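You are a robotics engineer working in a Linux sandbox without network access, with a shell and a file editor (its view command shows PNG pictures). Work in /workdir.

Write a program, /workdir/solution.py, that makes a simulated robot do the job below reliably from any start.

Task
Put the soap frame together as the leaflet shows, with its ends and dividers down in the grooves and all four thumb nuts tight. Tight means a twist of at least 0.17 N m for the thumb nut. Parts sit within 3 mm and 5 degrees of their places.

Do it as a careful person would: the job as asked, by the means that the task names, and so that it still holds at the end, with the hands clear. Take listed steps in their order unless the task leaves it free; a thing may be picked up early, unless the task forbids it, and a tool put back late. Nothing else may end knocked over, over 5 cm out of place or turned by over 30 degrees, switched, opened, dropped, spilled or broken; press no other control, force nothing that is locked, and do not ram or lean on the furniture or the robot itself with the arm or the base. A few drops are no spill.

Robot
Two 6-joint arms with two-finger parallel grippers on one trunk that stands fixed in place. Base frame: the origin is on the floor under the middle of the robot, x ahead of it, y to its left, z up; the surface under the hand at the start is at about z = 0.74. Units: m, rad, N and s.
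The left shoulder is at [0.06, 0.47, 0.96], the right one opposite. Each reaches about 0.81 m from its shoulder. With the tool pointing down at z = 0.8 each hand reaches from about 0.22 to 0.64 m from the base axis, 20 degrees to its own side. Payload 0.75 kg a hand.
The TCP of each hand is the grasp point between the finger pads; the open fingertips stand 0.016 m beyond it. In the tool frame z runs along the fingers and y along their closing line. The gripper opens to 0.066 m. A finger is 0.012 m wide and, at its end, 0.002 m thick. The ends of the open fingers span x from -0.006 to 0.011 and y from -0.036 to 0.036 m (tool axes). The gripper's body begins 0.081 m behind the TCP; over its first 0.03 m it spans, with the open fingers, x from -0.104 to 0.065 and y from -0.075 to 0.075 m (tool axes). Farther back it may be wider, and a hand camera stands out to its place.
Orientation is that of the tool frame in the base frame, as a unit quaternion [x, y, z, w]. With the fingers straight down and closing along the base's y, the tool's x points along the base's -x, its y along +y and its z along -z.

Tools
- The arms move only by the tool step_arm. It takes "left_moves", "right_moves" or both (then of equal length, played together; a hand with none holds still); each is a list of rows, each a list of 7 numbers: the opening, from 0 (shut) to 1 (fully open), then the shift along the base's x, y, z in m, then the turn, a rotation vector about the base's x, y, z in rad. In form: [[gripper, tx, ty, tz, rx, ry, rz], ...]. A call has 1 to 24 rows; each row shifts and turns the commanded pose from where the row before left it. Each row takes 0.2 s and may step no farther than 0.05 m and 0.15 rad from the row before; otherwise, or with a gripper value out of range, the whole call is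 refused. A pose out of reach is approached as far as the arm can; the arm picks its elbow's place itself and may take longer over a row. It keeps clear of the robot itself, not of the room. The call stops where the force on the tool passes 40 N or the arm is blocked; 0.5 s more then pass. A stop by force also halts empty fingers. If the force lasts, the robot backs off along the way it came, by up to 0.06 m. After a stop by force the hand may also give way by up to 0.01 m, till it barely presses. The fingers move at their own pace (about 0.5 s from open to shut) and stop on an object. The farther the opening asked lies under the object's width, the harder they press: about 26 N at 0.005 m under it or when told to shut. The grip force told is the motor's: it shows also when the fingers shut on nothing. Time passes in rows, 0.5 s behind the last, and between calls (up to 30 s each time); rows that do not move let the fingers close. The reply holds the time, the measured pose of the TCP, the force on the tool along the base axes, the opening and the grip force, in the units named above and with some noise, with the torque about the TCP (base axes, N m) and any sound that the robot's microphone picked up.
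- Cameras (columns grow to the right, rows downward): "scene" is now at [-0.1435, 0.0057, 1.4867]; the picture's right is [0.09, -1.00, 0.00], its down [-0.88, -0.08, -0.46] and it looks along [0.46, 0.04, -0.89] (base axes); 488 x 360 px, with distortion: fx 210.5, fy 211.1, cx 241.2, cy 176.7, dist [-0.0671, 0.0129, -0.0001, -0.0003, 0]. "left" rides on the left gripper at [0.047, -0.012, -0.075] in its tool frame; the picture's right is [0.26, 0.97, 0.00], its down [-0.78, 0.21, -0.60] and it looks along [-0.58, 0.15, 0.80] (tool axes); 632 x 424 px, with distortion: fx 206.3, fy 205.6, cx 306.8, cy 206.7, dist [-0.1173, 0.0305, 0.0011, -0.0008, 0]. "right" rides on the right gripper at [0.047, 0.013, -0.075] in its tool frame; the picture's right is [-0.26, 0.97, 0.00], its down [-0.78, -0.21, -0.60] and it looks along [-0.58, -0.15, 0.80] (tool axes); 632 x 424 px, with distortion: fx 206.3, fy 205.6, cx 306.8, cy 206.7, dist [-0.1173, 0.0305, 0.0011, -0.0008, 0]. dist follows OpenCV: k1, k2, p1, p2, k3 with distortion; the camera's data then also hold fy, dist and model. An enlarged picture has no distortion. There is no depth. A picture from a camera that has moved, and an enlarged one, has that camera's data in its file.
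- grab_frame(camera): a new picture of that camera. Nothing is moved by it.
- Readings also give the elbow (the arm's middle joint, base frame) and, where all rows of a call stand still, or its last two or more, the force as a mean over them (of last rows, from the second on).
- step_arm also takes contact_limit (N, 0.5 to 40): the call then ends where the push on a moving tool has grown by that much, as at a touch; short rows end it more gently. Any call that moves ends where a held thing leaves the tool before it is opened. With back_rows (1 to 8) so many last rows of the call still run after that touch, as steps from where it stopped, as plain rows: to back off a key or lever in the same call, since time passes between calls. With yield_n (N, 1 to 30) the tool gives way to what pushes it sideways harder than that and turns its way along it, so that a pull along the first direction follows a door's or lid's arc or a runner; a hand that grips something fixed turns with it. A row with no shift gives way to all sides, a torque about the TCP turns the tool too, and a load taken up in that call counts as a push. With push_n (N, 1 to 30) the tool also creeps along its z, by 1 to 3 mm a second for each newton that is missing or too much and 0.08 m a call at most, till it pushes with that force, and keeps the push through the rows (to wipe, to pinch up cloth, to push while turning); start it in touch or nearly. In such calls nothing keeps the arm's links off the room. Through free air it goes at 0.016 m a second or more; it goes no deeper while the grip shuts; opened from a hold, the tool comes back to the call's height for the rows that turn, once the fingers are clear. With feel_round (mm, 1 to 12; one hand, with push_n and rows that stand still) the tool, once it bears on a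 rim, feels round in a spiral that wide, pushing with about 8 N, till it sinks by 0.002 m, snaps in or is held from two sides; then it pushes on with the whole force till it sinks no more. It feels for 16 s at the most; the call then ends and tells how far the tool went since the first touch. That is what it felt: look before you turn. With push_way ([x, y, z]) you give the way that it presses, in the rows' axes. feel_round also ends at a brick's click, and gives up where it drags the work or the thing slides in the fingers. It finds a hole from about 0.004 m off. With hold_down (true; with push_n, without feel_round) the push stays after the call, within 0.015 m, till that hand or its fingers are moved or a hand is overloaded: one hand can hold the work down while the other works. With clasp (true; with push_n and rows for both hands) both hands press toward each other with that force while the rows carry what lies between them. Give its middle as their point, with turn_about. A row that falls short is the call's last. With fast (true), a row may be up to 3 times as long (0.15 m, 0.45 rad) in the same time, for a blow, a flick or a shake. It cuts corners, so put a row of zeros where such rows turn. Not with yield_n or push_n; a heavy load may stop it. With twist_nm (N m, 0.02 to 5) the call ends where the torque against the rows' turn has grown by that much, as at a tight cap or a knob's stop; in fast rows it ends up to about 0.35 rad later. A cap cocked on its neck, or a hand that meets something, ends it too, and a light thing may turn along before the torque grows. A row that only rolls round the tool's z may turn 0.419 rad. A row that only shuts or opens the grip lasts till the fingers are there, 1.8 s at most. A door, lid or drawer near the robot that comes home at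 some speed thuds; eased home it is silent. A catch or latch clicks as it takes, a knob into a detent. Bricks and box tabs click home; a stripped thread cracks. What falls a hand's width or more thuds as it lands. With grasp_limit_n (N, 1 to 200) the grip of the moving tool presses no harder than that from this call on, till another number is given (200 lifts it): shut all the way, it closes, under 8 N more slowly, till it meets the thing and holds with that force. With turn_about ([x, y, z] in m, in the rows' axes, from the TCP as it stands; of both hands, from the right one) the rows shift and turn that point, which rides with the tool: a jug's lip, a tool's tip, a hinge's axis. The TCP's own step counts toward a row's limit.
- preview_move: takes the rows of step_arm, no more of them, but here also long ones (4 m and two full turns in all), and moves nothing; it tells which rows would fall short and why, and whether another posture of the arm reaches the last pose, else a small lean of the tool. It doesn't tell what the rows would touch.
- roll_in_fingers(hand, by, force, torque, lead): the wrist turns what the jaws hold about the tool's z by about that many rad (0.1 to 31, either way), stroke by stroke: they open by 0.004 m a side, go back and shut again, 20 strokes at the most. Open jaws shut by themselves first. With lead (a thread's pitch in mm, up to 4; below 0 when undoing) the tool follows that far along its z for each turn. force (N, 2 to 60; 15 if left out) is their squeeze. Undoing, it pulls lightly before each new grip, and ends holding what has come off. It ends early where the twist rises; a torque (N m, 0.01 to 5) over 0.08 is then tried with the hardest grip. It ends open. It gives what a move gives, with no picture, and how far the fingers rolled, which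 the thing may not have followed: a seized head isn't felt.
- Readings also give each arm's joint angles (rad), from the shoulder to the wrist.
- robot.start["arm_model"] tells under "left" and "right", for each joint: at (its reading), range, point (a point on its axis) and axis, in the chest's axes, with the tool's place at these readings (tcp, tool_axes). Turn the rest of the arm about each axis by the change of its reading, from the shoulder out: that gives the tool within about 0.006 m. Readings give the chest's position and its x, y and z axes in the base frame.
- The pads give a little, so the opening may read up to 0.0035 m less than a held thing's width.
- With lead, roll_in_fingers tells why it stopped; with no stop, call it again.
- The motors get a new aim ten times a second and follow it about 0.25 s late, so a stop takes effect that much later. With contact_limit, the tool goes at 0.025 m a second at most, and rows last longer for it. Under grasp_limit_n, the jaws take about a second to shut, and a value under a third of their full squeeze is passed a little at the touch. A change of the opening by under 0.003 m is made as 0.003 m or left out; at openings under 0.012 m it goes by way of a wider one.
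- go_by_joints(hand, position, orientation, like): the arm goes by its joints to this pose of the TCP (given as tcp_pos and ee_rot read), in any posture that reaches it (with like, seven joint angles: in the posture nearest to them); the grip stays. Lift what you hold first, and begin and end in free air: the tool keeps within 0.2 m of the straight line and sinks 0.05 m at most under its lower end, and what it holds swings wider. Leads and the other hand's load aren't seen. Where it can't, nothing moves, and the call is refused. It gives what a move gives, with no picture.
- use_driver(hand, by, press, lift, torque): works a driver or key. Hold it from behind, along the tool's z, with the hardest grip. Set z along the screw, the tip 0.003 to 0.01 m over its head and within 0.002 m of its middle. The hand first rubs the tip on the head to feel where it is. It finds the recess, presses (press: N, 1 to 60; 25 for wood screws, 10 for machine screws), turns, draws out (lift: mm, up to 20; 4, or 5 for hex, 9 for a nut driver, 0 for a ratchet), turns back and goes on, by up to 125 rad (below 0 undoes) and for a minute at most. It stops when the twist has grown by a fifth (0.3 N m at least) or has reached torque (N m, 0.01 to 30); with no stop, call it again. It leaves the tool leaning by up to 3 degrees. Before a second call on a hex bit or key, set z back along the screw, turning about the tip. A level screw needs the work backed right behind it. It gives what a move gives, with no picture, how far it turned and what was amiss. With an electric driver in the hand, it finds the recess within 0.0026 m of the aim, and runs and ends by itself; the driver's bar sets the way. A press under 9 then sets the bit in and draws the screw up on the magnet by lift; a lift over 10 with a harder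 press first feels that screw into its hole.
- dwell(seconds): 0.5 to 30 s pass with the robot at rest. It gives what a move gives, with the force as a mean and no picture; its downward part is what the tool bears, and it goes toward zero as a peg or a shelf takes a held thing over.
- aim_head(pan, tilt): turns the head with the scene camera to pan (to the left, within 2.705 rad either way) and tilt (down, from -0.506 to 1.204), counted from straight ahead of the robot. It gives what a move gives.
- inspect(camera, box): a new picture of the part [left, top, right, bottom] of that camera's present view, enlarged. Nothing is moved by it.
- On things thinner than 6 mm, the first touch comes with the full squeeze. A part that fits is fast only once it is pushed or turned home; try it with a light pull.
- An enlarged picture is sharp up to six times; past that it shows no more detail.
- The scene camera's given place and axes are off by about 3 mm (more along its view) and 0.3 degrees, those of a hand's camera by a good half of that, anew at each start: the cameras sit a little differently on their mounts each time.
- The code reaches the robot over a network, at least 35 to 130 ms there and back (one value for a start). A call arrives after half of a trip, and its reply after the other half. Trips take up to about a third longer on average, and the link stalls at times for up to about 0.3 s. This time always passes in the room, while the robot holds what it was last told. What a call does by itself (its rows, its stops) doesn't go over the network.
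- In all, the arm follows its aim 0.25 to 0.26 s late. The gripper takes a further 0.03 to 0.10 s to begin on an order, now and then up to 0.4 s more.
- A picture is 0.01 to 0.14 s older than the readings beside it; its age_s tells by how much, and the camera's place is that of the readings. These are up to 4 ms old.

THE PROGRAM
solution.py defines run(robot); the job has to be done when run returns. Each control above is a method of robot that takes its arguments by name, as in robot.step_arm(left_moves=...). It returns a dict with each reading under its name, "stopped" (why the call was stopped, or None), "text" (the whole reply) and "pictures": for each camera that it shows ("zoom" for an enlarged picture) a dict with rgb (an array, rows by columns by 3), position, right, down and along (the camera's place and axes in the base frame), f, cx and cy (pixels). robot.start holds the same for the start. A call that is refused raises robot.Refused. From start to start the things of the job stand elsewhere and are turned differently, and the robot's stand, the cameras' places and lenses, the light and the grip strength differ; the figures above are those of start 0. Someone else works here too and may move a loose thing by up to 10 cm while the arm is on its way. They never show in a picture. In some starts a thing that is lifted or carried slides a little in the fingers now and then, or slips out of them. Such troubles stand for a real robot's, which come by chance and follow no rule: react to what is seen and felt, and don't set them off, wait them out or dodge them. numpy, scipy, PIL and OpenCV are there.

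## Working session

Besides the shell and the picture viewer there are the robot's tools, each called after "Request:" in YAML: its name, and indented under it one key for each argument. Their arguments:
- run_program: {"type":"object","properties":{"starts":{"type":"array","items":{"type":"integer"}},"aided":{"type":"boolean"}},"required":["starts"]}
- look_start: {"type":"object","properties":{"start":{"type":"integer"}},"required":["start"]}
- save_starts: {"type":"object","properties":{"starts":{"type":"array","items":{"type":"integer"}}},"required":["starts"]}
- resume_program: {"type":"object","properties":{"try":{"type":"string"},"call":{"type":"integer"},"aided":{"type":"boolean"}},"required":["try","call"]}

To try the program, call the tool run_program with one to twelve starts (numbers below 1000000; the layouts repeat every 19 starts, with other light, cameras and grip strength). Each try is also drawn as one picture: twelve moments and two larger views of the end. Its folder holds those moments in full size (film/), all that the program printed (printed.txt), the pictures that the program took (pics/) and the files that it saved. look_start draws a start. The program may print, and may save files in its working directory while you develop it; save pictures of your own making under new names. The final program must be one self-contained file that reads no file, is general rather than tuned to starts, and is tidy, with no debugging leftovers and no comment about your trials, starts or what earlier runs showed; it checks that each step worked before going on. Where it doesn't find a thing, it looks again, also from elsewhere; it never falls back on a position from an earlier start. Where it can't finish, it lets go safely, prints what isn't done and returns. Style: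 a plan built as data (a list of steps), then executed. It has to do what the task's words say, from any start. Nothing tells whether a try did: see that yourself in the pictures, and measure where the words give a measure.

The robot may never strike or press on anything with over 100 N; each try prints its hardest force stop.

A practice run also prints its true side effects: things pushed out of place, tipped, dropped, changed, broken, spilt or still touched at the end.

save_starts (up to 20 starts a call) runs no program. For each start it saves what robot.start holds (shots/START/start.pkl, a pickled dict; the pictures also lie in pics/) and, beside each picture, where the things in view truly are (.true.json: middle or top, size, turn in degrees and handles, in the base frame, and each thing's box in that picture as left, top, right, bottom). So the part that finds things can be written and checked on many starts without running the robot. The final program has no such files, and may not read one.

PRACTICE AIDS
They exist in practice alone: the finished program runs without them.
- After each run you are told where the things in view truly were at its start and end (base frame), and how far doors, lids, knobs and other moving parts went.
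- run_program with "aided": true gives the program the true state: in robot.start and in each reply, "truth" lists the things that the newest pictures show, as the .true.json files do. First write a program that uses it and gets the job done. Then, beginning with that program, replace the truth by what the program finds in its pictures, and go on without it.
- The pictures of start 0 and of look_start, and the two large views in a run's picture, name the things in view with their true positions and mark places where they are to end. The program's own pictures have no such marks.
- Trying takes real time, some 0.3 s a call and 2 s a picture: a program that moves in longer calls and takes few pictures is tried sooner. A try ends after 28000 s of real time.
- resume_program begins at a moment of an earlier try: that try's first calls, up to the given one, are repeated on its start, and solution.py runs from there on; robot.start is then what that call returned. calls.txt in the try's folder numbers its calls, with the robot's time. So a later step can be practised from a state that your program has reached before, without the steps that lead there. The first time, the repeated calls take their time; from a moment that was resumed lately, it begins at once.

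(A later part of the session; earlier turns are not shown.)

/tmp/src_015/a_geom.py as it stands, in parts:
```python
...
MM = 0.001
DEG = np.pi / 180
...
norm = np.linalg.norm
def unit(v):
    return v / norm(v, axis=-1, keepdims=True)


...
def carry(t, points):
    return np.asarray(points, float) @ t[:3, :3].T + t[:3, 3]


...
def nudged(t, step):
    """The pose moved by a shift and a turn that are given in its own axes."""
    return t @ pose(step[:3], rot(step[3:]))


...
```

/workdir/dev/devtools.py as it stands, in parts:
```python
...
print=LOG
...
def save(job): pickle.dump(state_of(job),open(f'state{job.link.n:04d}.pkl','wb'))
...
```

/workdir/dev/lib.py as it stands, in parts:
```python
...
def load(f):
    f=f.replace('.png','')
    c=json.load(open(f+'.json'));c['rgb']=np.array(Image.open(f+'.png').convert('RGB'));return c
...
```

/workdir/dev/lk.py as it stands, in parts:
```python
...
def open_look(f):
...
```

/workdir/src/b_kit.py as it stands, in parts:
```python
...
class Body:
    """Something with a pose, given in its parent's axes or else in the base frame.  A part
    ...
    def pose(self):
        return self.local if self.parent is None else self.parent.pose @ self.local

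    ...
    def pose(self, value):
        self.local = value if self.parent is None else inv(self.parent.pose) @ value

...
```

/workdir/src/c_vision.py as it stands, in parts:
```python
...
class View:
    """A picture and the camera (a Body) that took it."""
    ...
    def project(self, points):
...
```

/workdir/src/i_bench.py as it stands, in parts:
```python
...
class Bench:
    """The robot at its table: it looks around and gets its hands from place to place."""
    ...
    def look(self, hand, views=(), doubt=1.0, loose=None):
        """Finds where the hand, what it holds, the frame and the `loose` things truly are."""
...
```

```bash
cd /workdir && cat src/k_*.py src/y_*.py dev/devtools.py dev/cfg.py build.sh; ls dev runs looks | head -150
```

```text
# ---------------------------------------------------------------- turning nuts

TURNING_OPENING, WRIST_SWING = 0.046, 2.7
# Readings of the twist in N m, which include about 0.04 of the wrist's own friction.
SEATING, TIGHT, FIRM = 0.14, 0.24, 0.30
NUT_OFFSET = 0.001


class Tightener(Fitter):
    """Runs nuts down their studs, stroke by stroke of the wrist."""

    def wound_back(self, hand, seat, lift=0.0):
        """The tool pose over the nut from which the wrist has its whole stroke before it."""
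        height = NUT_GRIP + lift + np.clip(seat.heights(seat.part)[0] - 0.002, 0, THREAD_START)
        tool = upright_over(hand, seat.place + Z * height)
        return tool @ level((0, 0, 0), hand.joints_at(tool)[5] - WRIST_SWING) @ pose(-X * NUT_OFFSET)

    def stroke(self, hand, free_turn):
        """Turns the nut, after `free_turn` by feel, till the twist is firm, the fingers slip or
        the wrist runs out; gives the highest twist."""
        if free_turn > 0:
            hand.roll(min(free_turn, hand.q[5] + WRIST_SWING))
        best, barren = 0, 0
        while best < FIRM and barren < 4 and hand.q[5] > -WRIST_SWING + 0.05:
            hand.roll(0.07 if best > SEATING else min(0.25, hand.q[5] + WRIST_SWING))
            twist = hand.mean_twist() if max(hand.twist, best) > SEATING else hand.twist
            barren = barren + 1 if twist < best + 0.01 and best > SEATING else 0
            best = max(best, twist)
            if best > SEATING: print(self.link.n, "   q6 %.2f twist %.2f" % (hand.q[5], twist), self.dev_truth("nut"))  # DEV
        return best

    def tighten(self, seat):
        nut, obstacles = seat.part, self.scene.scenery(self.scene.base, *self.scene.robot)
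        hand = max(self.hands, key=lambda h: (can_turn_nut(h, seat.place, obstacles, 0.008),
                                              h.chain.spare(upright_over(h, seat.place))))
        if not can_turn_nut(hand, seat.place, obstacles, 0.008):
            raise Setback("no hand has room to turn this nut")
        self.make_way(hand)
        hand.opening = TURNING_OPENING
        self.travel(hand, self.raised(hand, self.wound_back(hand, seat, 0.035), 0))
        self.look(hand, self.close_up(hand, nut))
        hand.move(self.wound_back(hand, seat), pace=0.008)
        for _ in range(14):
            self.look(hand, [hand.eye.zoom(surroundings(nut))], 0.5)
            height = seat.heights(nut)[0]
            n = self.link.n  # DEV
            hand.settle(self.wound_back(hand, seat), spread([0.5, 0.5, 1], [0.8, 0.8, 6]), Z * PAD[2], tries=6)
            print(self.link.n, " settled in", self.link.n - n, show(offset(self.wound_back(hand, seat), hand.pose)), "nut z %.2f" % (1000 * height), self.dev_truth("nut"))  # DEV
            self.shut(hand, "nut", pose(rotation=DOWN))
            twist = self.stroke(hand, (height - 0.0012) / PITCH * 2 * np.pi)
            hand.relax()
            hand.grip(TURNING_OPENING)
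            if twist > TIGHT and height < 0.0025:
                return self.rise(hand, 0.05)
            hand.roll(hand.q[5] - WRIST_SWING)
        raise Setback("the nut does not come tight")


# ---------------------------------------------------------------- the job

class Job(Tightener):
    """The steps of the plan.  Each can be taken again after a setback."""

    def __init__(self, robot):
        super().__init__(robot)
        self.seats = {name: Seat(*place, self.scene.base) for name, place in SEATS.items()}

    def find_kit(self):
        self.survey()
        if self.scene.base in self.scene.lost:
            raise Setback("the base is not to be seen")

    def bring_within_reach(self, seat):
        """Slides the frame to where the hands can turn all nuts still due, or else this one."""
        due = [s for s in self.seats.values() if s.kind == "nut" and (s is seat or s.part is None)]
        for _ in range(3):
            choice = better_place(self.hands, self.scene, due)
            if choice is NO_WAY and seat in due:
                choice = better_place(self.hands, self.scene, [seat])
            if choice.action is None:
                return
            self.carry_out(choice)

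    def place(self, name):
        seat = self.seats[name]
        if seat.kind != "side" and not any(hand.held for hand in self.hands):
            self.bring_within_reach(seat)
        for _ in range(8):
            if seat.part:
                return
            choice = Router(self.hands, self.scene, seat).next_action()
            if choice.cost == np.inf:
                break
            self.carry_out(choice)
        raise Setback(f"no {seat.kind} is found that an arm can bring to its seat")

    def screw_down(self, name):
        self.bring_within_reach(self.seats[name])
        self.tighten(self.seats[name])

    def recover(self):
        """Frees the hands after a setback, and looks at the table anew."""
        for hand in self.hands:
            if hand.held and hand.width < 0.3 * span(hand.held.kind, hand.grasp):
                self.scene.lost.add(hand.held)
                hand.drop()
            if not hand.held and hand.opening == 0:
                hand.grip(min(hand.width + 0.022, FULL_OPENING))
            if hand.place[2] < 0.93:
                self.rise(hand, 0.08)
        self.survey()


SEATS = {
    "first side": ("side", 0, -STUD_Y, 0),
    "second side": ("side", 0, STUD_Y, 180),
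    "first end": ("end", GROOVES["end"][0], 0, 90),
    "second end": ("end", GROOVES["end"][1], 0, 90),
    "first divider": ("divider", GROOVES["divider"][0], 0, 90),
    "second divider": ("divider", GROOVES["divider"][1], 0, 90),
    "third divider": ("divider", GROOVES["divider"][2], 0, 90),
    "first nut": ("nut", -STUD_X, -STUD_Y, 0),
    "second nut": ("nut", STUD_X, STUD_Y, 0),
    "third nut": ("nut", -STUD_X, STUD_Y, 0),
    "fourth nut": ("nut", STUD_X, -STUD_Y, 0),
}
PLAN = [
    (Job.find_kit,),
    (Job.place, "first side"),
    (Job.place, "second side"),
    (Job.place, "first end"),
    (Job.place, "second end"),
    (Job.place, "first divider"),
    (Job.place, "second divider"),
    (Job.place, "third divider"),
    (Job.place, "first nut"),
    (Job.screw_down, "first nut"),
    (Job.place, "second nut"),
    (Job.screw_down, "second nut"),
    (Job.place, "third nut"),
    (Job.screw_down, "third nut"),
    (Job.place, "fourth nut"),
    (Job.screw_down, "fourth nut"),
]


def attempt(job, step, tries=6):
    action, *arguments = step
    for count in range(tries):
        try:
            if count:
                job.recover()
            action(job, *arguments)
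            return True
        except Setback as setback:
            print(job.link.n, end=" ")  # DEV
            print(f"{action.__name__} {' '.join(arguments)}: {setback}")
    return False



import pickle, time
np.set_printoptions(precision=2,suppress=True,linewidth=200)
def show(t): return np.r_[t[:3]/MM,t[3:]/DEG]
KIND={'studded frame base':'base','grooved side':'side','end board':'end','divider':'divider','thumb nut':'nut','soap frame work board':'board'}
def from_truth(tr):
    return [Body(KIND[t['name']],level([*t['centre'][:2],BOARD_Z if KIND[t['name']]=='board' else t['foot_top_z'][0]],(t['yaw']+(90 if KIND[t['name']] in('end','divider') else 0))*DEG)) for t in tr if t['name'] in KIND]
def draw(fit,name,k=1.5):
    out=[];i=0
    for e in fit.sets:
        im=cv2.resize(e.view.rgb.clip(0,255).astype('u1'),None,fx=k,fy=k,interpolation=cv2.INTER_CUBIC)
        for p in e.pixels:
            cv2.circle(im,tuple(int(v) for v in ((p+0.5)*k-0.5)*16),16,(0,255,0) if fit.matched[i] else (255,0,0),-1,cv2.LINE_AA,4);i+=1
        out.append(np.pad(im,((0,int(424*k)-im.shape[0]),(0,int(632*k)-im.shape[1]),(0,0))))
    if not out: return
    if len(out)%2: out.append(out[0]*0)
    cv2.imwrite(name,np.vstack([np.hstack(out[i:i+2]) for i in range(0,len(out),2)])[...,::-1])
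np.set_printoptions(precision=1)
def _dev_look(self,hand,fit,loose):
    draw(fit,f'fit{self.link.n:04d}.jpg',1.0)
    e=(gap(hand.read,hand.pose).reshape(2,3)@hand.heading(hand.read)).ravel()
    LOG(self.link.n,'  look',hand.name[0],'derr',show(e-hand.error),'sh %.2f'%fit.share(),*[f"{f.kind}:{show(offset(pose(PAD),f.local)) if f.kind=='pads' else ''}{fit.share(*[b for b in fit.tally if b.rides_on(f)]):.2f}" for f in loose])
def _dev_survey(self,views):
    sc=self.scene
    f=Fit(views,sc.things(),sc.scenery(),{sc.board:spread(0,0)},wide=False);draw(f,f'survey{self.link.n:04d}.jpg',1.0)
    print(self.link.n,'survey lost',[b.kind for b in sc.lost],'leaflet',sc.leaflet.place[:2]*1000,round(yaw_of(sc.leaflet.pose)/DEG))
    LOG(' '.join(f"{b.kind[:2]}{b.place*1000}y{yaw_of(b.pose)/DEG:.0f}t{np.arccos(np.clip(b.pose[2,2],-1,1))/DEG:.0f}s{f.share(b):.2f}" for b in sc.things() if b.parent is None))
def gs(g): return f"({carry(g,PAD)[0]/MM:.0f},{np.arctan2(g[2,0],-g[2,2])/DEG:.0f})"
def _dev_action(self,c):
    save(self)
    a=c.arguments
    print(self.link.n,'t%.0f'%self.link.last.get('time_s',0),c.action,a[0].name,'%.0f'%c.cost,gs(a[3]) if c.action=='pick' else gs(a[2]) if c.action=='hand_over' else gs(a[0].grasp) if a[0].held else '')
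Bench.dev_look,Bench.dev_survey,Bench.dev_action=_dev_look,_dev_survey,_dev_action
def _dev_truth(self,kind):
    T=[t for t in self.link.last.get('truth') or [] if KIND.get(t['name'])==kind]
    if not T: return ''
    t=min(T,key=lambda t:min(norm(h.place-t['centre']) for h in self.hands));return f"T{t['centre']}{t['yaw']:.0f},{t['tilt']}"
Bench.dev_truth=_dev_truth
import builtins,io,os,glob,traceback
def LOG(*a,**k):
    with open('detail.txt','a') as f: builtins.print(*a,**k,file=f)
print=LOG
def bodies_of(job):
    sc=job.scene
    return [sc.leaflet,*sc.kit,job.head.camera,*job.seats.values(),*[b for h in job.hands for b in (h,h.pads,h.eye.camera)]]
def state_of(job):
    B=bodies_of(job);ix=lambda b:None if b is None else B.index(b)
    st=dict(n=job.link.n,step=job.dev_step,lost=[ix(b) for b in job.scene.lost],B=[{k:(('B',ix(v)) if isinstance(v,Body) else v) for k,v in vars(b).items() if k in('local','parent','held','part','error','learned','aim','opening','tight','home')} for b in B])
    return st
def save(job): pickle.dump(state_of(job),open(f'state{job.link.n:04d}.pkl','wb'))
def restore(job,st):
    B=bodies_of(job)
    for b,d in zip(B,st['B']):
        for k,v in d.items(): setattr(b,k,B[v[1]] if isinstance(v,tuple) else v)
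    job.scene.lost={B[i] for i in st['lost']};job.link.n=st['n']
_look=Bench.look
def _snap(self,hand,views=(),doubt=1.0,loose=None):
    if SNAP:
        B=bodies_of(self);st=state_of(self)
        st.update(reading=self.link.reading,hand=B.index(hand),views=[(v.number,B.index(v.camera)) for v in views],wide=self.link.n+1,doubt=doubt,loose={B.index(b):a for b,a in (loose or {}).items()})
        pickle.dump(st,open(f'look{self.link.n+1:04d}.pkl','wb'))
    return _look(self,hand,views,doubt,loose)
Bench.look=_snap;SNAP=True
_zoom=Eye.zoom
def _z(self,*a,**k):
    v=_zoom(self,*a,**k);v.number=self.link.n;return v
Eye.zoom=_z
class Fake:
    def __init__(s,robot,start): s.r=robot;s.start=start
    def __getattr__(s,n): return getattr(s.r,n)
RESUME=None;STOP=99;EXP=None
def run(robot):
    t0=time.time();first=0
    if RESUME:
        d=f'/workdir/runs/{RESUME[0]}/';job=Job(Fake(robot,pickle.load(open(d+'start.pkl','rb'))))
        st=pickle.load(open(d+f'state{RESUME[1]:04d}.pkl','rb'));restore(job,st);first=st['step']
        for h in job.hands: h.take_reading(robot.start)
    else: job=Job(robot)
    job.link.last=robot.start;job.link.reading={k:v for k,v in robot.start.items() if k!='pictures'}
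    pickle.dump(job.link.robot.start,open('start.pkl','wb'))
    try:
        job.dev_step=first
        if EXP: return EXP(job)
        for i,step in list(enumerate(PLAN))[first:STOP]:
            job.dev_step=i;save(job);print('==',i,step[0].__name__,*step[1:],'call',job.link.n,'real %.0f cpu %.0f'%(time.time()-t0,time.process_time()))
            if not attempt(job,step): builtins.print('GAVE UP at',i,step[1:]);break
    except Exception: print(traceback.format_exc());builtins.print('CRASH',traceback.format_exc()[-300:])
    finally:
        save(job);pickle.dump(job.link.log,open('log.pkl','wb'));builtins.print('real %.0f cpu %.0f'%(time.time()-t0,time.process_time()))
STOP=99
#!/bin/bash
# usage: build.sh [extra file]
cd /workdir; cat src/[a-y]_*.py dev/devtools.py $1 > solution.py; python3 -m py_compile solution.py
dev:
B0.pkl
cfg.py
d.sh
devtools.py
hv.pkl
kin0.py
lib.py
lk.py
rect0.py
replay_old.py
sub.py
sum.py
t1.py
t10.py
t11.py
t12.py
t13.py
t14.py
t15.py
t16.py
t17.py
t18.py
t19.py
t2.py
t20.py
t21.py
t22.py
t23.py
t3.py
t4.py
t5.py
t6.py
t7.py
t8.py
t9.py
tr.py
x1.py
x2.py
x3.py
x4.py
x5.py
x6.py
x7.py
x8.py

looks:
015_start12_0012.pkl
015_start12_0014.pkl
015_start12_0027.pkl
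015_start12_0031.pkl
015_start12_0040.pkl
015_start12_0051.pkl
015_start12_0053.pkl
015_start12_0065.pkl
015_start12_0069.pkl
015_start12_0076.pkl
015_start12_0086.pkl
015_start12_0088.pkl
015_start12_0098.pkl
015_start12_0102.pkl
015_start12_0112.pkl
015_start12_0123.pkl
015_start12_0125.pkl
015_start12_0136.pkl
015_start12_0140.pkl
015_start12_0147.pkl
015_start12_0156.pkl
015_start12_0158.pkl
015_start12_0173.pkl
015_start12_0177.pkl
015_start12_0182.pkl
015_start12_0192.pkl
015_start12_0194.pkl
015_start12_0204.pkl
015_start12_0206.pkl
015_start12_0210.pkl
015_start12_0224.pkl
015_start12_0228.pkl
015_start12_0237.pkl
015_start12_0244.pkl
015_start12_0257.pkl
015_start12_0261.pkl
015_start12_0266.pkl
015_start12_0276.pkl
015_start12_0278.pkl
015_start12_0286.pkl
015_start12_0288.pkl
015_start12_0290.pkl
015_start12_0305.pkl
015_start12_0309.pkl
015_start12_0314.pkl
015_start12_0327.pkl
015_start12_0331.pkl
015_start12_0340.pkl
015_start12_0344.pkl
015_start12_0350.pkl
015_start17_0024.pkl
015_start17_0026.pkl
015_start17_0037.pkl
015_start17_0041.pkl
015_start17_0048.pkl
015_start17_0054.pkl
015_start17_0059.pkl
015_start17_0068.pkl
015_start17_0070.pkl
015_start17_0081.pkl
015_start17_0085.pkl
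015_start17_0093.pkl
015_start17_0103.pkl
015_start17_0105.pkl
015_start17_0114.pkl
015_start17_0118.pkl
015_start17_0130.pkl
015_start17_0135.pkl
015_start17_0147.pkl
015_start17_0160.pkl
015_start17_0173.pkl
015_start17_0186.pkl
015_start17_0199.pkl
015_start17_0212.pkl
015_start4_0012.pkl
015_start4_0014.pkl
015_start4_0026.pkl
015_start4_0030.pkl
015_start4_0039.pkl
015_start4_0049.pkl
015_start4_0051.pkl
015_start4_0064.pkl
015_start4_0068.pkl
015_start4_0082.pkl
015_start4_0095.pkl
015_start4_0105.pkl
015_start4_0113.pkl
015_start4_0121.pkl
015_start4_0129.pkl
015_start4_0139.pkl
015_start4_0162.pkl
015_start4_0166.pkl
015_start4_0174.pkl
015_start4_0188.pkl
015_start4_0196.pkl
015_start4_0201.pkl
015_start4_0210.pkl
015_start4_0223.pkl
015_start4_0232.pkl
015_start4_0237.pkl
015_start4_0251.pkl
015_start4_0274.pkl
015_start4_0278.pkl
```

```bash
cd /workdir && cat dev/lk.py dev/t23.py dev/t22.py dev/sub.py dev/sum.py dev/d.sh dev/tr.py; ls runs; df -h /workdir | tail -1; du -sh runs
```

```text
# helper: restore a look snapshot with the present sources
exec(open('/workdir/dev/lib.py').read())
import builtins,os
os.makedirs('/tmp/lk',exist_ok=True);os.chdir('/tmp/lk')
exec(open('/workdir/dev/devtools.py').read());print=builtins.print
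class Stub:
    def __init__(s,start): s.start=start
    def grab_frame(s,camera): return {'pictures':{camera:load(s.wide)}}
JOBS={};SNAP=False
@functools.lru_cache(None)
def run_data(run):
    d=f'/workdir/runs/{run}/'
    calls=[e for e in pickle.load(open(d+'log.pkl','rb')) if e[1]=='call']
    pics=sorted((p for p in glob.glob(d+'pics/*.png') if not os.path.basename(p).startswith('000')),key=lambda p:int(os.path.basename(p).split('_')[0]))
    ns=[e[0] for e in calls if e[2] in('inspect','grab_frame')]
    return dict(zip(ns[::-1],pics[::-1])),{e[0]:e[4] for e in calls}
def open_look(f):
    st=pickle.load(open(f,'rb'))
    if 'run' not in st:
        st['run']=f.split('/')[-2];P,R=run_data(st['run'])
        st['truth']=R[st['wide']].get('truth');st['wide']=P[st['wide']];st['views']=[(P[n],c) for n,c in st['views']]
    if st['run'] not in JOBS: JOBS[st['run']]=Job(Stub(pickle.load(open(f"/workdir/runs/{st['run']}/start.pkl",'rb'))))
    job=JOBS[st['run']];restore(job,st);job.dev_step=0
    for h in job.hands: h.take_reading(st['reading'])
    B=bodies_of(job);job.link.robot.wide=st['wide']
    return job,st,(B[st['hand']],[View(load(f),B[c]) for f,c in st['views']],st['doubt'],{B[i]:a for i,a in st['loose'].items()})
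def versus(job,st,part):
    c=carry(part.pose,part.shape.middle);base=job.scene.base
    T=[t for t in st['truth'] if KIND.get(t['name'])==part.kind];b=[t for t in st['truth'] if 'base' in t['name']]
    t=min(T,key=lambda t:norm(t['centre']-c))
    d=c-t['centre']
    if b: d[:2]-=base.place[:2]-b[0]['centre'][:2]
    return np.r_[d@level((0,0,0),yaw_of(part.pose))[:3,:3]/MM,lean_of(part.pose)/DEG,t['tilt']]
# t23.py run from to : redo those looks, compare the held or loose part with the truth
exec(open('/workdir/dev/lk.py').read())
Bench.dev_look=lambda *a:None
for f in sorted(glob.glob(f'/workdir/runs/{sys.argv[1]}/look*.pkl')):
    n=int(f[-8:-4])
    if not any(int(a.split('-')[0])<=n<=int(a.split('-')[-1]) for a in sys.argv[2:]): continue
    job,st,args=open_look(f);h=args[0];p=h.held or next((b for b in args[3] if b.kind in KIND.values()),None)
    try: fit=job.look(*args);s='%.2f %.2f'%(fit.share(),fit.share(p) if p else 0);draw(fit,f'{n}.jpg',1)
    except Setback as e: s=str(e);draw(job.last_fit,f'{n}.jpg',1)
    print(n,p and p.kind,p and st['truth'] and versus(job,st,p),s,show(offset(pose(PAD),h.pads.local)) if h.held else '')
exec(open('/workdir/dev/lk.py').read())
run='016_start12';P,R=run_data(run)
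job=Job(Stub(pickle.load(open(f"/workdir/runs/{run}/start.pkl",'rb'))));ims=[]
for ns,n,z in ((458,453,0.1),(368,362,6.1)):
    restore(job,pickle.load(open(f'/workdir/runs/{run}/state{ns:04d}.pkl','rb')));h=job.hands[0];h.take_reading(R[n-2])
    v=View(load(P[n-1]),h.eye.camera);s=job.seats['first nut']
    g=np.stack(np.meshgrid(*[np.arange(-330,330)/20*MM]*2,[0.016+z*MM]),-1)[:,:,0]
    im=v.colours(v.project(carry(pose(s.place,rot(Z*yaw_of(h.pose))),g))).clip(0,255).astype('u1')
    m=((im[...,0]>225)&(im[...,2]<170)).astype('u1');cs=sorted(cv2.findContours(m,cv2.RETR_LIST,cv2.CHAIN_APPROX_NONE)[0],key=cv2.contourArea)[::-1]
    for c in cs[:2]:
        e=cv2.fitEllipse(c);print(np.round((np.array(e[0])-330)/20,2).tolist(),np.round(np.array(e[1])/40,2).tolist())
    for r in (3.2,12): cv2.circle(im,(330,330),int(r*20),(0,0,255),1)
    ims.append(im)
Image.fromarray(np.hstack(ims)).save('/tmp/a.png')
def sub(f,a,b,n=1):
    f=f if '/' in f else __import__('glob').glob(f'/workdir/src/{f}_*.py')[0]
    s=open(f).read();assert s.count(a)>=1,(f,a);open(f,'w').write(s.replace(a,b) if n==0 else s.replace(a,b,n))
def between(f,a,b,new):
    f=f if '/' in f else __import__('glob').glob(f'/workdir/src/{f}_*.py')[0]
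    s=open(f).read();i=s.index(a);j=s.index(b,i+1) if b else len(s);open(f,'w').write(s[:i]+new+s[j:])
import sys,re,glob
for d in sorted(glob.glob(f'/workdir/runs/{sys.argv[1]}*'),key=lambda d:int(d.split('start')[1])):
    L=open(d+'/detail.txt').read().split('\n');out=[];msgs=[];cur=None
    for l in L:
        if l.startswith('=='):
            w=l.split();cur=dict(n=w[1]+('T' if 'screw' in w[2] else w[4][0] if w[2]=='place' else ''),c=0,s=0,tw=None,a='');out.append(cur)
        elif cur is None: continue
        elif 'CAUGHT' in l: cur['c']+=1
        elif 'nut z' in l: cur['s']+=1
        elif ' twist ' in l and 'q6' in l: cur['tw']=max(cur['tw'] or 0,float(l.split('twist')[1].split()[0]))
        elif m:=re.match(r'\d+ t\d+ (\w+)',l): cur['a']+={'pick':'p','insert':'i','hand_over':'h','set_down':'_','slide_base':'S'}.get(m[1],m[1])
        elif re.match(r'\d+ (place|screw_down|find_kit|check\w*|Not done)',l) or 'Error' in l: msgs.append(l[:130])
        elif 'survey lost' in l and 'lost []' not in l: msgs.append(l.split('leaflet [')[0])
    print(d.split('/')[-1],' '.join(o['n']+':'+o['a']+(f"c{o['c']}" if o['c'] else '')+(f"s{o['s']}/{o['tw']}" if o['s'] else '') for o in out[1:]))
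    k=int(sys.argv[2]) if len(sys.argv)>2 else 8
    for m in msgs[:k]: print('    ',m)
    if len(msgs)>k: print('     ...',len(msgs))
#!/bin/bash
# d.sh run from to
cat /workdir/runs/$1/detail.txt | grep -v '^bo\[' | cut -c1-200 | tr -s ' ' | sed 's/\[ /[/g' | awk -v a=$2 -v b=$3 '$1+0>=a && $1+0<=b'
# tr.py run kind hand calls...: the thing of that kind nearest to the hand
import pickle,sys,numpy as np
log=pickle.load(open(f'/workdir/runs/{sys.argv[1]}/log.pkl','rb'))
calls={e[0]:e for e in log if e[1]=='call'}
pat,h=sys.argv[2:4];ns=[]
for a in sys.argv[4:]: ns+=list(range(int(a.split('-')[0]),int(a.split('-')[-1])+1))
for n in ns:
    r=calls[n][4];m=n
    while h+'_tcp_pos' not in calls[m][4]: m-=1
    q=calls[m][4];tr=r.get('truth') or []
    b=[t for t in tr if 'base' in t['name']];T=[t for t in tr if pat in t['name']];s=''
    if T:
        t=min(T,key=lambda t:np.linalg.norm(np.array(t['centre'])-q[h+'_tcp_pos']));s=f"{t['centre']} y{t['yaw']:.0f} t{t['tilt']}"
        if b: s+=f" base {b[0]['centre']} y{b[0]['yaw']:.0f} t{b[0]['tilt']}"
    print(n,calls[n][2][:4],len(calls[n][3].get(h+'_moves',[])),np.round(q[h+'_tcp_pos'],3),'w%.1f'%(q[h+'_width']*1e3),np.round(q[h+'_contact_force']),s,(r.get('stopped') or '')[:60],*[l for l in r['text'].split('\n') if 'ound' in l])
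002_start1
003_start0
004_start0
005_start0
006_start0
007_start0
008_start0
009_start0
009_start1
009_start2
009_start3
009_start4
009_start5
009_start6
009_start7
009_start8
009_start9
010_start0
011_start0
012_start0
013_start0
014_start10
014_start11
014_start12
014_start13
014_start14
014_start15
014_start16
014_start17
014_start18
015_start12
015_start17
015_start4
016_start12
017_start12
018_start0
018_start12
018_start17
018_start4
018_start6
018_start9
/dev/vda        252G  2.9G   79G   4% /
1.4G	runs
```

```bash
cd /workdir && export OMP_NUM_THREADS=1; dev/d.sh 018_start4 860 1130 | head -90; python3 dev/t23.py 018_start4 930-1010
```

```text
862 settled in 5 [-0.7 0.3 0.3 0.1 -0.2 -0.4] nut z 2.14 T[0.371, 0.093, 0.839]112,0
870 look l derr [0.4 0.3 -0.2 0. 0.1 -0. ] sh 0.84
876 settled in 6 [-0.3 -0.4 0.2 0.2 0. -0.1] nut z 0.89 T[0.37, 0.093, 0.838]166,0
907 look l derr [0.1 0.1 -0. 0.1 -0.1 0.1] sh 0.84
912 settled in 5 [-0.1 -0.1 1.5 0.1 0. -0.5] nut z 0.25 T[0.368, 0.093, 0.837]-143,0
917 q6 2.49 twist 0.30 T[0.368, 0.093, 0.837]-154,0
921 t910 pick left 6 (-1,-40)
927 look l derr [-1. -10.7 -3.4 -1.2 -0. -1.1] sh 0.92 nut:0.87
931 look l derr [1.8 -1. 0.1 0.2 -0. 0.3] sh 0.88 nut:0.85
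940 t930 insert left 3 (-3,-39)
944 look l derr [3.9 12.4 7.8 1.4 -0.5 0.7] sh 0.87
948 look l derr [1.3 -0.7 0.1 -0.2 -0.1 -0.5] sh 0.85
951 settled in 2 [-0.4 -1. 17.3 -0.4 -0.2 0.6] sunk [0.4 -0.2 13.9 0.3 -0.6 0.4]
951 CAUGHT
956 look l derr [0.3 -0.2 0.2 0. 0. -0. ] sh 0.87
960 settled in 3 [-0. -1.1 17.3 -0.5 0.4 0.3] sunk [1.3 0.2 13.9 0.1 -0.3 0.2]
960 CAUGHT
965 look l derr [-0.1 0.3 -0.2 -0. -0.1 -0. ] sh 0.88
967 settled in 1 [-0.6 -1. 16.9 -0.6 1. 0.4] sunk [-0. -0.5 13.7 0.1 0.3 -0. ]
967 CAUGHT
972 look l derr [-0.3 0.1 0. -0.1 0.1 0.1] sh 0.89
975 settled in 2 [-0.4 -1.2 16.8 -0.4 0.6 1. ] sunk [0.3 -0.6 13.9 0.1 -0.3 0.7]
975 CAUGHT
980 look l derr [0.5 -0.1 0.1 0.1 0. -0.1] sh 0.86
988 settled in 7 [-0. -1.4 17. -0.7 0.1 0.6] sunk [0.3 -0.7 13.9 0. -0.5 0.3]
988 CAUGHT
993 look l derr [-0.1 -0.1 -0.1 -0.1 0. -0.1] sh 0.88
995 settled in 1 [-0.5 -1.9 17.9 -0.6 0.4 -0.3] sunk [-0.3 -1.4 13.9 -0. -0.4 -0.8]
995 CAUGHT
1000 look l derr [0.1 -0.1 0.1 -0. -0.1 0. ] sh 0.86
1005 settled in 4 [0.1 -1.2 17.4 -0.7 0.7 -0.1] sunk [0.5 -0.2 13.9 0.1 -0. -0.4]
1005 CAUGHT
1010 look l derr [-0. 0.2 -0.1 -0.1 -0. -0. ] sh 0.88
1014 settled in 3 [-0.8 -1.6 16.9 -0.7 0.5 0.2] sunk [0.1 -0.5 13.8 0. -0.2 -0.2]
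1014 CAUGHT
1015 place third nut: the nut does not enter its seat
1024 survey lost [] leaflet [761.5 198.4] -85
1024 t0 insert left 3 (-2,-42)
1028 look l derr [-0.7 0.7 0.1 0.2 0.1 0.4] sh 0.88
1032 look l derr [0.5 -1. 0. 0.1 -0. -0.3] sh 0.85
1034 settled in 1 [-0.4 -1.2 16.5 -0.6 0.6 1.4] sunk [1.4 -0.8 13.6 -0.2 0.2 1.3]
1034 CAUGHT
1039 look l derr [0.4 0.2 -0. -0.2 -0.1 -0. ] sh 0.88
1048 settled in 8 [-0.2 -2.4 18.9 -0.9 0.5 -0.4] sunk [1.4 -0.3 13.5 -0. -0.3 -0.5]
1048 CAUGHT
1053 look l derr [-0.2 -0.4 0.4 0.2 0. -0.1] sh 0.87
1057 settled in 3 [-0.4 -1.1 16.9 -0.5 0.9 0.4] sunk [0.2 -0.7 13.8 -0.1 0.4 0. ]
1057 CAUGHT
1062 look l derr [0.1 0.2 -0.1 -0. 0. -0. ] sh 0.87
1069 settled in 6 [0.1 -2. 17.3 -0.8 0.4 0.2] sunk [1.1 -1.9 13.6 -0.3 0. -0.1]
1069 CAUGHT
1074 look l derr [0.2 -0.2 -0.3 -0.1 0. 0. ] sh 0.86
1083 settled in 8 [-0.1 -1. 17.1 -0.3 -0.1 -0. ] sunk [0.5 -0. 13. 0.2 -0.8 -0.2]
1083 CAUGHT
1088 look l derr [0. -0.1 0.3 0.1 0. 0. ] sh 0.86
1091 settled in 2 [0.1 -1. 17.1 -0.3 -0.1 0.1] sunk [1.1 -0.2 13.6 0.3 -0.8 -0.1]
1091 CAUGHT
1096 look l derr [-0. 0.4 -0.2 0. 0.1 -0.1] sh 0.87
1101 settled in 4 [0.2 -2. 17.6 -0.6 0.7 0.1] sunk [1. -1.3 13.3 0.1 -0.2 -0.1]
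1101 CAUGHT
1106 look l derr [0.2 -0.3 0.4 -0.1 -0.2 0.1] sh 0.87
1108 settled in 1 [0.3 -2.6 16.1 -0.6 -0.6 -0.2] sunk [0.9 -2.7 13.5 -0. -1.3 -0.6]
1108 CAUGHT
1109 place third nut: the nut does not enter its seat
1118 survey lost [] leaflet [761.5 198.4] -85
1118 t0 insert left 3 (-3,-43)
1122 look l derr [-0.9 0.7 -0.3 0.2 0.1 0.3] sh 0.87
1126 look l derr [0.6 -0.8 0.2 -0.1 -0. -0.2] sh 0.85
1128 settled in 1 [-0.2 -1.2 16.4 -0.3 0. 0.7] sunk [0.7 0.1 13.5 0.4 -0.5 0.7]
1128 CAUGHT
931 nut [ 0.5 -0.1  0.4  1.1  0. ] 0.88 0.85 
944 nut [-3.8 -0.5  1.6  1.7  3. ] 0.87 0.77 [ 2.2 -0.1  0.8 -0.2  0.8  0.2]
948 nut [-4.  -1.1  0.7  0.8  2. ] 0.85 0.79 [ 2.3 -0.2  0.6 -0.3  0.8  0.3]
956 nut [-4.  -1.5  1.4  0.8  2. ] 0.87 0.69 [ 2.3 -0.3  0.4 -0.5  1.3  0.4]
965 nut [-4.4 -0.5  1.5  0.3  1. ] 0.88 0.69 [ 2.3 -0.3  0.5 -0.5  1.3  0.5]
972 nut [-3.6 -0.9  1.4  0.3  2. ] 0.89 0.78 [ 2.  -0.1  0.7 -0.5  1.5  0.4]
980 nut [-3.8 -1.   0.9  0.4  1. ] 0.86 0.72 [ 2.2 -0.2  0.3 -0.5  2.   0.4]
993 nut [-4.1 -1.1  1.3  0.3  1. ] 0.88 0.75 [ 2.1 -0.1  0.3 -0.4  2.3  0.3]
1000 nut [-4.8 -0.8  1.4  0.5  1. ] 0.86 0.69 [ 2.2 -0.1 -0.  -0.3  2.5  0.2]
1010 nut [-3.9 -0.8  1.   0.2  1. ] 0.88 0.75 [ 2.  -0.1  0.3 -0.3  2.4  0.2]
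```

```bash
cd /workdir && cat > dev/t24.py <<'E'
exec(open('/workdir/dev/lk.py').read())
ims=[]
for run,n in (('018_start4',931),('018_start4',948),('018_start4',944),('018_start4',927)):
    job,st,args=open_look(f'/workdir/runs/{run}/look{n:04d}.pkl')
    ims.append(args[1][0].rgb.astype('u1'))
    print([t for t in st['truth'] if 'nut' in t['name']][0])
Image.fromarray(np.vstack([np.hstack(ims[:2]),np.hstack(ims[2:])])).save('/tmp/a.png')
E
python3 dev/t24.py
```

```text
{'name': 'thumb nut', 'centre': [0.368, 0.093, 0.837], 'size': [0.024, 0.024, 0.016], 'yaw': -154.0, 'tilt': 0, 'foot_top_z': [0.829, 0.845]}
{'name': 'thumb nut', 'centre': [0.368, 0.093, 0.837], 'size': [0.024, 0.024, 0.016], 'yaw': -154.0, 'tilt': 0, 'foot_top_z': [0.829, 0.845]}
{'name': 'thumb nut', 'centre': [0.368, 0.093, 0.837], 'size': [0.024, 0.024, 0.016], 'yaw': -154.0, 'tilt': 0, 'foot_top_z': [0.829, 0.845]}
{'name': 'thumb nut', 'centre': [0.368, 0.093, 0.837], 'size': [0.024, 0.024, 0.016], 'yaw': -154.0, 'tilt': 0, 'foot_top_z': [0.829, 0.845]}
```

View /tmp/a.png

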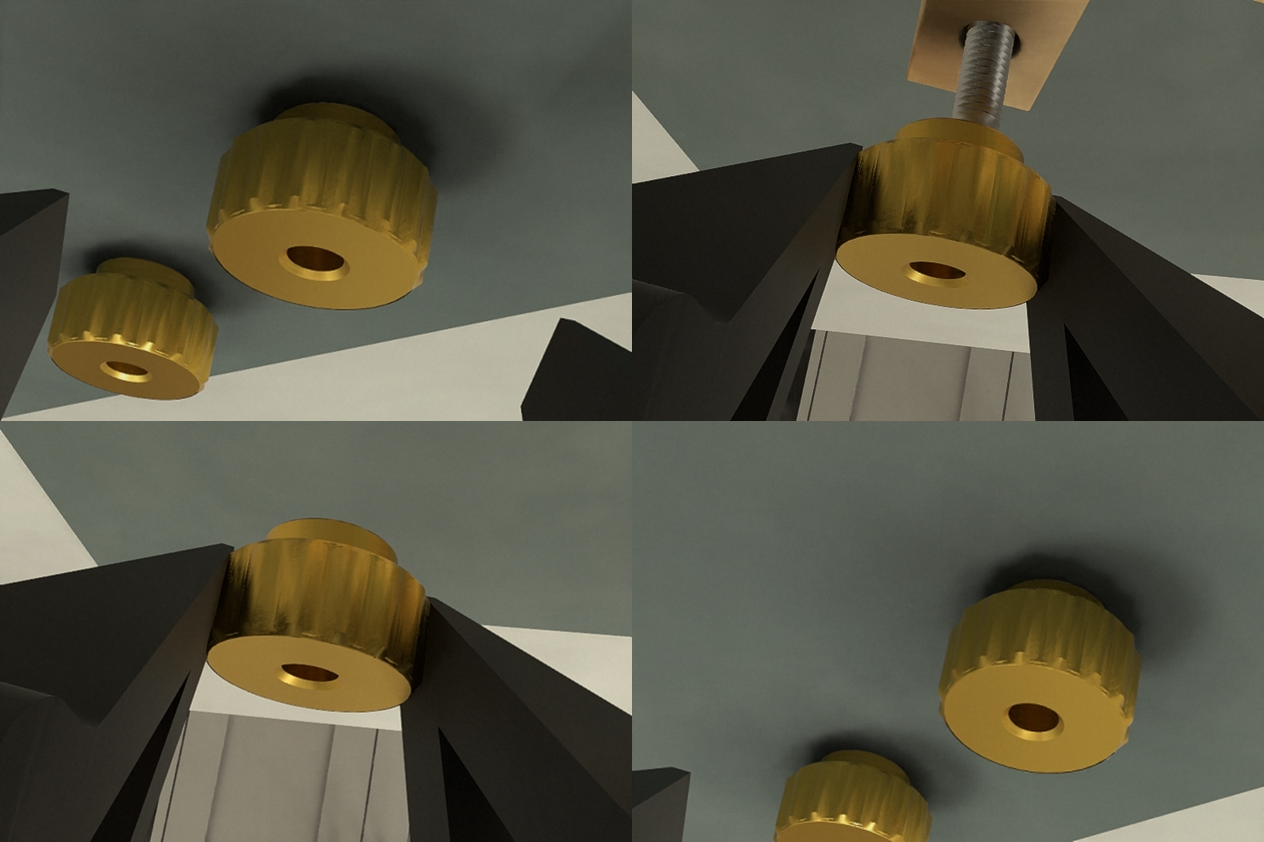

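```bash
cd /workdir && cat > dev/t24.py <<'E'
exec(open('/workdir/dev/lk.py').read())
from scipy.optimize import least_squares
Bench.dev_look=lambda *a:None
# silhouettes of brass in the zoom, fitted by a lathed profile
data=[]
for run,n in (('018_start4',931),('018_start4',944),('018_start4',927),('018_start4',1028)):
    job,st,args=open_look(f'/workdir/runs/{run}/look{n:04d}.pkl');job.look(*args)
    h=args[0];p=h.held or next(iter(args[3]));v=args[1][0]
    v=View(dict(rgb=v.rgb,f=v.focal[0],cx=v.centre[0],cy=v.centre[1]),Body('camera',v.camera.pose.copy()))
    t=min((t for t in st['truth'] if 'nut' in t['name']),key=lambda t:norm(t['centre']-p.place))
    data.append((v,p.pose.copy(),np.array(t['centre'])));print(p.place,t['centre'],v.camera.place,h.width)
pickle.dump(data,open('/tmp/nutdata.pkl','wb'))
ims=[]
for v,at,c in data:
    px=v.project(at[:3,3]+Z*0.008).astype(int);k=2
    x0,y0=np.clip(px-[150,115],0,[632-300,424-230])
    im=cv2.resize(v.rgb.astype('u1')[y0:y0+230,x0:x0+300],None,fx=k,fy=k,interpolation=cv2.INTER_CUBIC)
    im=(255*(im/255)**0.6).astype('u1');print(x0,y0)
    ims.append(im)
Image.fromarray(np.vstack([np.hstack(ims[:2]),np.hstack(ims[2:])])).save('/tmp/a.png')
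E
python3 - <<'E'
import re
s=open('/workdir/dev/t24.py').read().replace("data=[]","np.set_printoptions(precision=4);data=[]")
open('/workdir/dev/t24.py','w').write(s)
E
python3 dev/t24.py
```

```text
[ 0.5426 -0.0251  0.7494] [0.546, -0.021, 0.757] [0.4667 0.0592 0.8214] 0.0462
[0.4504 0.313  0.8666] [0.454, 0.32, 0.873] [0.4314 0.2266 0.9185] 0.0229
[ 0.5424 -0.0252  0.7495] [0.546, -0.021, 0.757] [0.4472 0.0786 0.8571] 0.0462
[0.4475 0.3141 0.8647] [0.451, 0.321, 0.872] [0.4293 0.2255 0.9127] 0.0229
175 83
170 71
259 131
168 84
```

View /tmp/a.png

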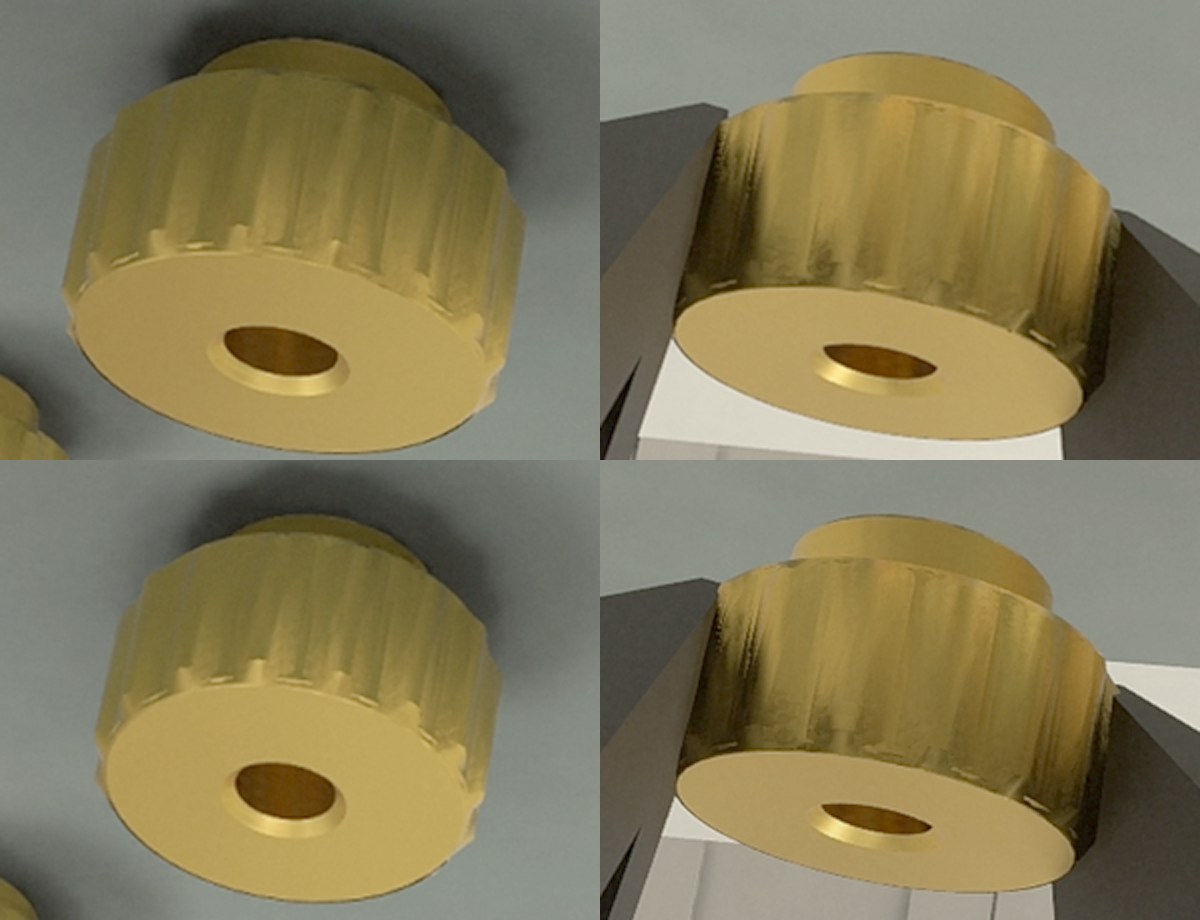

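```bash
cd /workdir && cat > dev/t25.py <<'E'
exec(open('/workdir/dev/lk.py').read())
from scipy.optimize import least_squares
np.set_printoptions(precision=2)
data=pickle.load(open('/tmp/nutdata.pkl','rb'))
org=[(175,83,0,0),(170,71,600,0),(259,131,0,460),(168,84,600,460)]
pts=[dict(top=[(76,320),(110,277),(190,254),(300,260),(400,295),(470,355),(470,415),(420,442),(330,453),(220,437),(130,396)],collar=[(205,65),(240,46),(300,38),(370,50),(425,84)],knurl=[(150,92),(200,74),(280,71),(360,84),(440,117),(490,158)],bore=[(224,342),(255,326),(300,331),(336,356),(310,376),(260,370)],sink=[(208,350),(250,385),(300,394),(347,378)]),
dict(top=[(673,328),(700,299),(760,287),(850,289),(950,311),(1030,347),(1083,400),(1050,430),(970,440),(870,430),(770,402),(700,365)],collar=[(797,80),(815,66),(850,55),(900,53),(960,64),(1010,85),(1045,115)],knurl=[(740,108),(793,94),(870,94),(950,107),(1000,122),(1055,147),(1105,190)],bore=[(826,346),(860,343),(900,350),(935,366)],sink=[(815,358),(850,388),(900,397),(945,388)]),
dict(top=[(104,775),(140,715),(230,685),(330,697),(420,745),(467,820),(420,880),(310,901),(200,875),(130,828)],collar=[(240,530),(270,519),(320,515),(380,528),(420,560)],knurl=[(170,560),(235,535),(310,534),(380,549),(450,586)],bore=[(236,785),(270,762),(315,770),(336,797),(300,820),(255,810)],sink=[(222,790),(260,830),(305,837),(346,810)]),
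dict(top=[(677,785),(720,756),(800,749),(900,759),(1000,792),(1074,852),(1030,885),(940,891),(830,876),(730,838)],collar=[(800,543),(830,524),(880,516),(940,521),(1000,542),(1045,578)],knurl=[(740,575),(795,559),(870,559),(950,574),(1020,595),(1095,640)],bore=[(825,805),(860,803),(900,810),(930,823)],sink=[(810,815),(850,842),(900,850),(943,840)])]
a=np.linspace(0,2*np.pi,1440);C=np.c_[np.cos(a),np.sin(a),0*a]
def res(x):
    R=dict(top=(11.85,16),collar=(x[0],0),knurl=(x[1],x[2]),bore=(x[3],x[4]),sink=(x[5],16));out=[]
    for i,((v,at,c),o,P) in enumerate(zip(data,org,pts)):
        d=x[6+5*i:11+5*i];T=nudged(at,np.r_[d[:3]*MM,d[3:]*DEG,0])
        for k,ps in P.items():
            px=v.project(carry(T,(C*R[k][0]+Z*R[k][1])*MM));p=(np.array(ps)-o[2:]+0.5)/2-0.5+o[:2]
            j=norm(px[None]-p[:,None],axis=2).argmin(1);t=unit(px[(j+1)%1439]-px[j-1]);out+=list(np.cross(t,p-px[j]))
        out+=list(d*(0.02,0.02,0.02,0.1,0.1))
    return np.array(out)
r=least_squares(res,np.r_[7.5,12.3,6,3.2,15,4.1,np.zeros(20)],diff_step=None,x_scale=1,loss='soft_l1',jac='3-point')
print(r.x[:6],r.fun.std());print(r.x[6:].reshape(4,5))
E
python3 dev/t25.py 2>&1 | grep -v Warn
```

```text
  j=norm(px[None]-p[:,None],axis=2).argmin(1);t=unit(px[(j+1)%1439]-px[j-1]);out+=list(np.cross(t,p-px[j]))
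[ 7.78 12.42  5.23  3.25 15.41  4.06] 0.7421331595809537
[[ 2.88  0.38 -1.16 -0.59  0.66]
 [ 2.99  0.61 -0.75  0.28  1.41]
 [ 1.32  0.53 -0.69  0.4   1.59]
 [ 3.93  0.67 -0.96 -0.42  0.07]]
```

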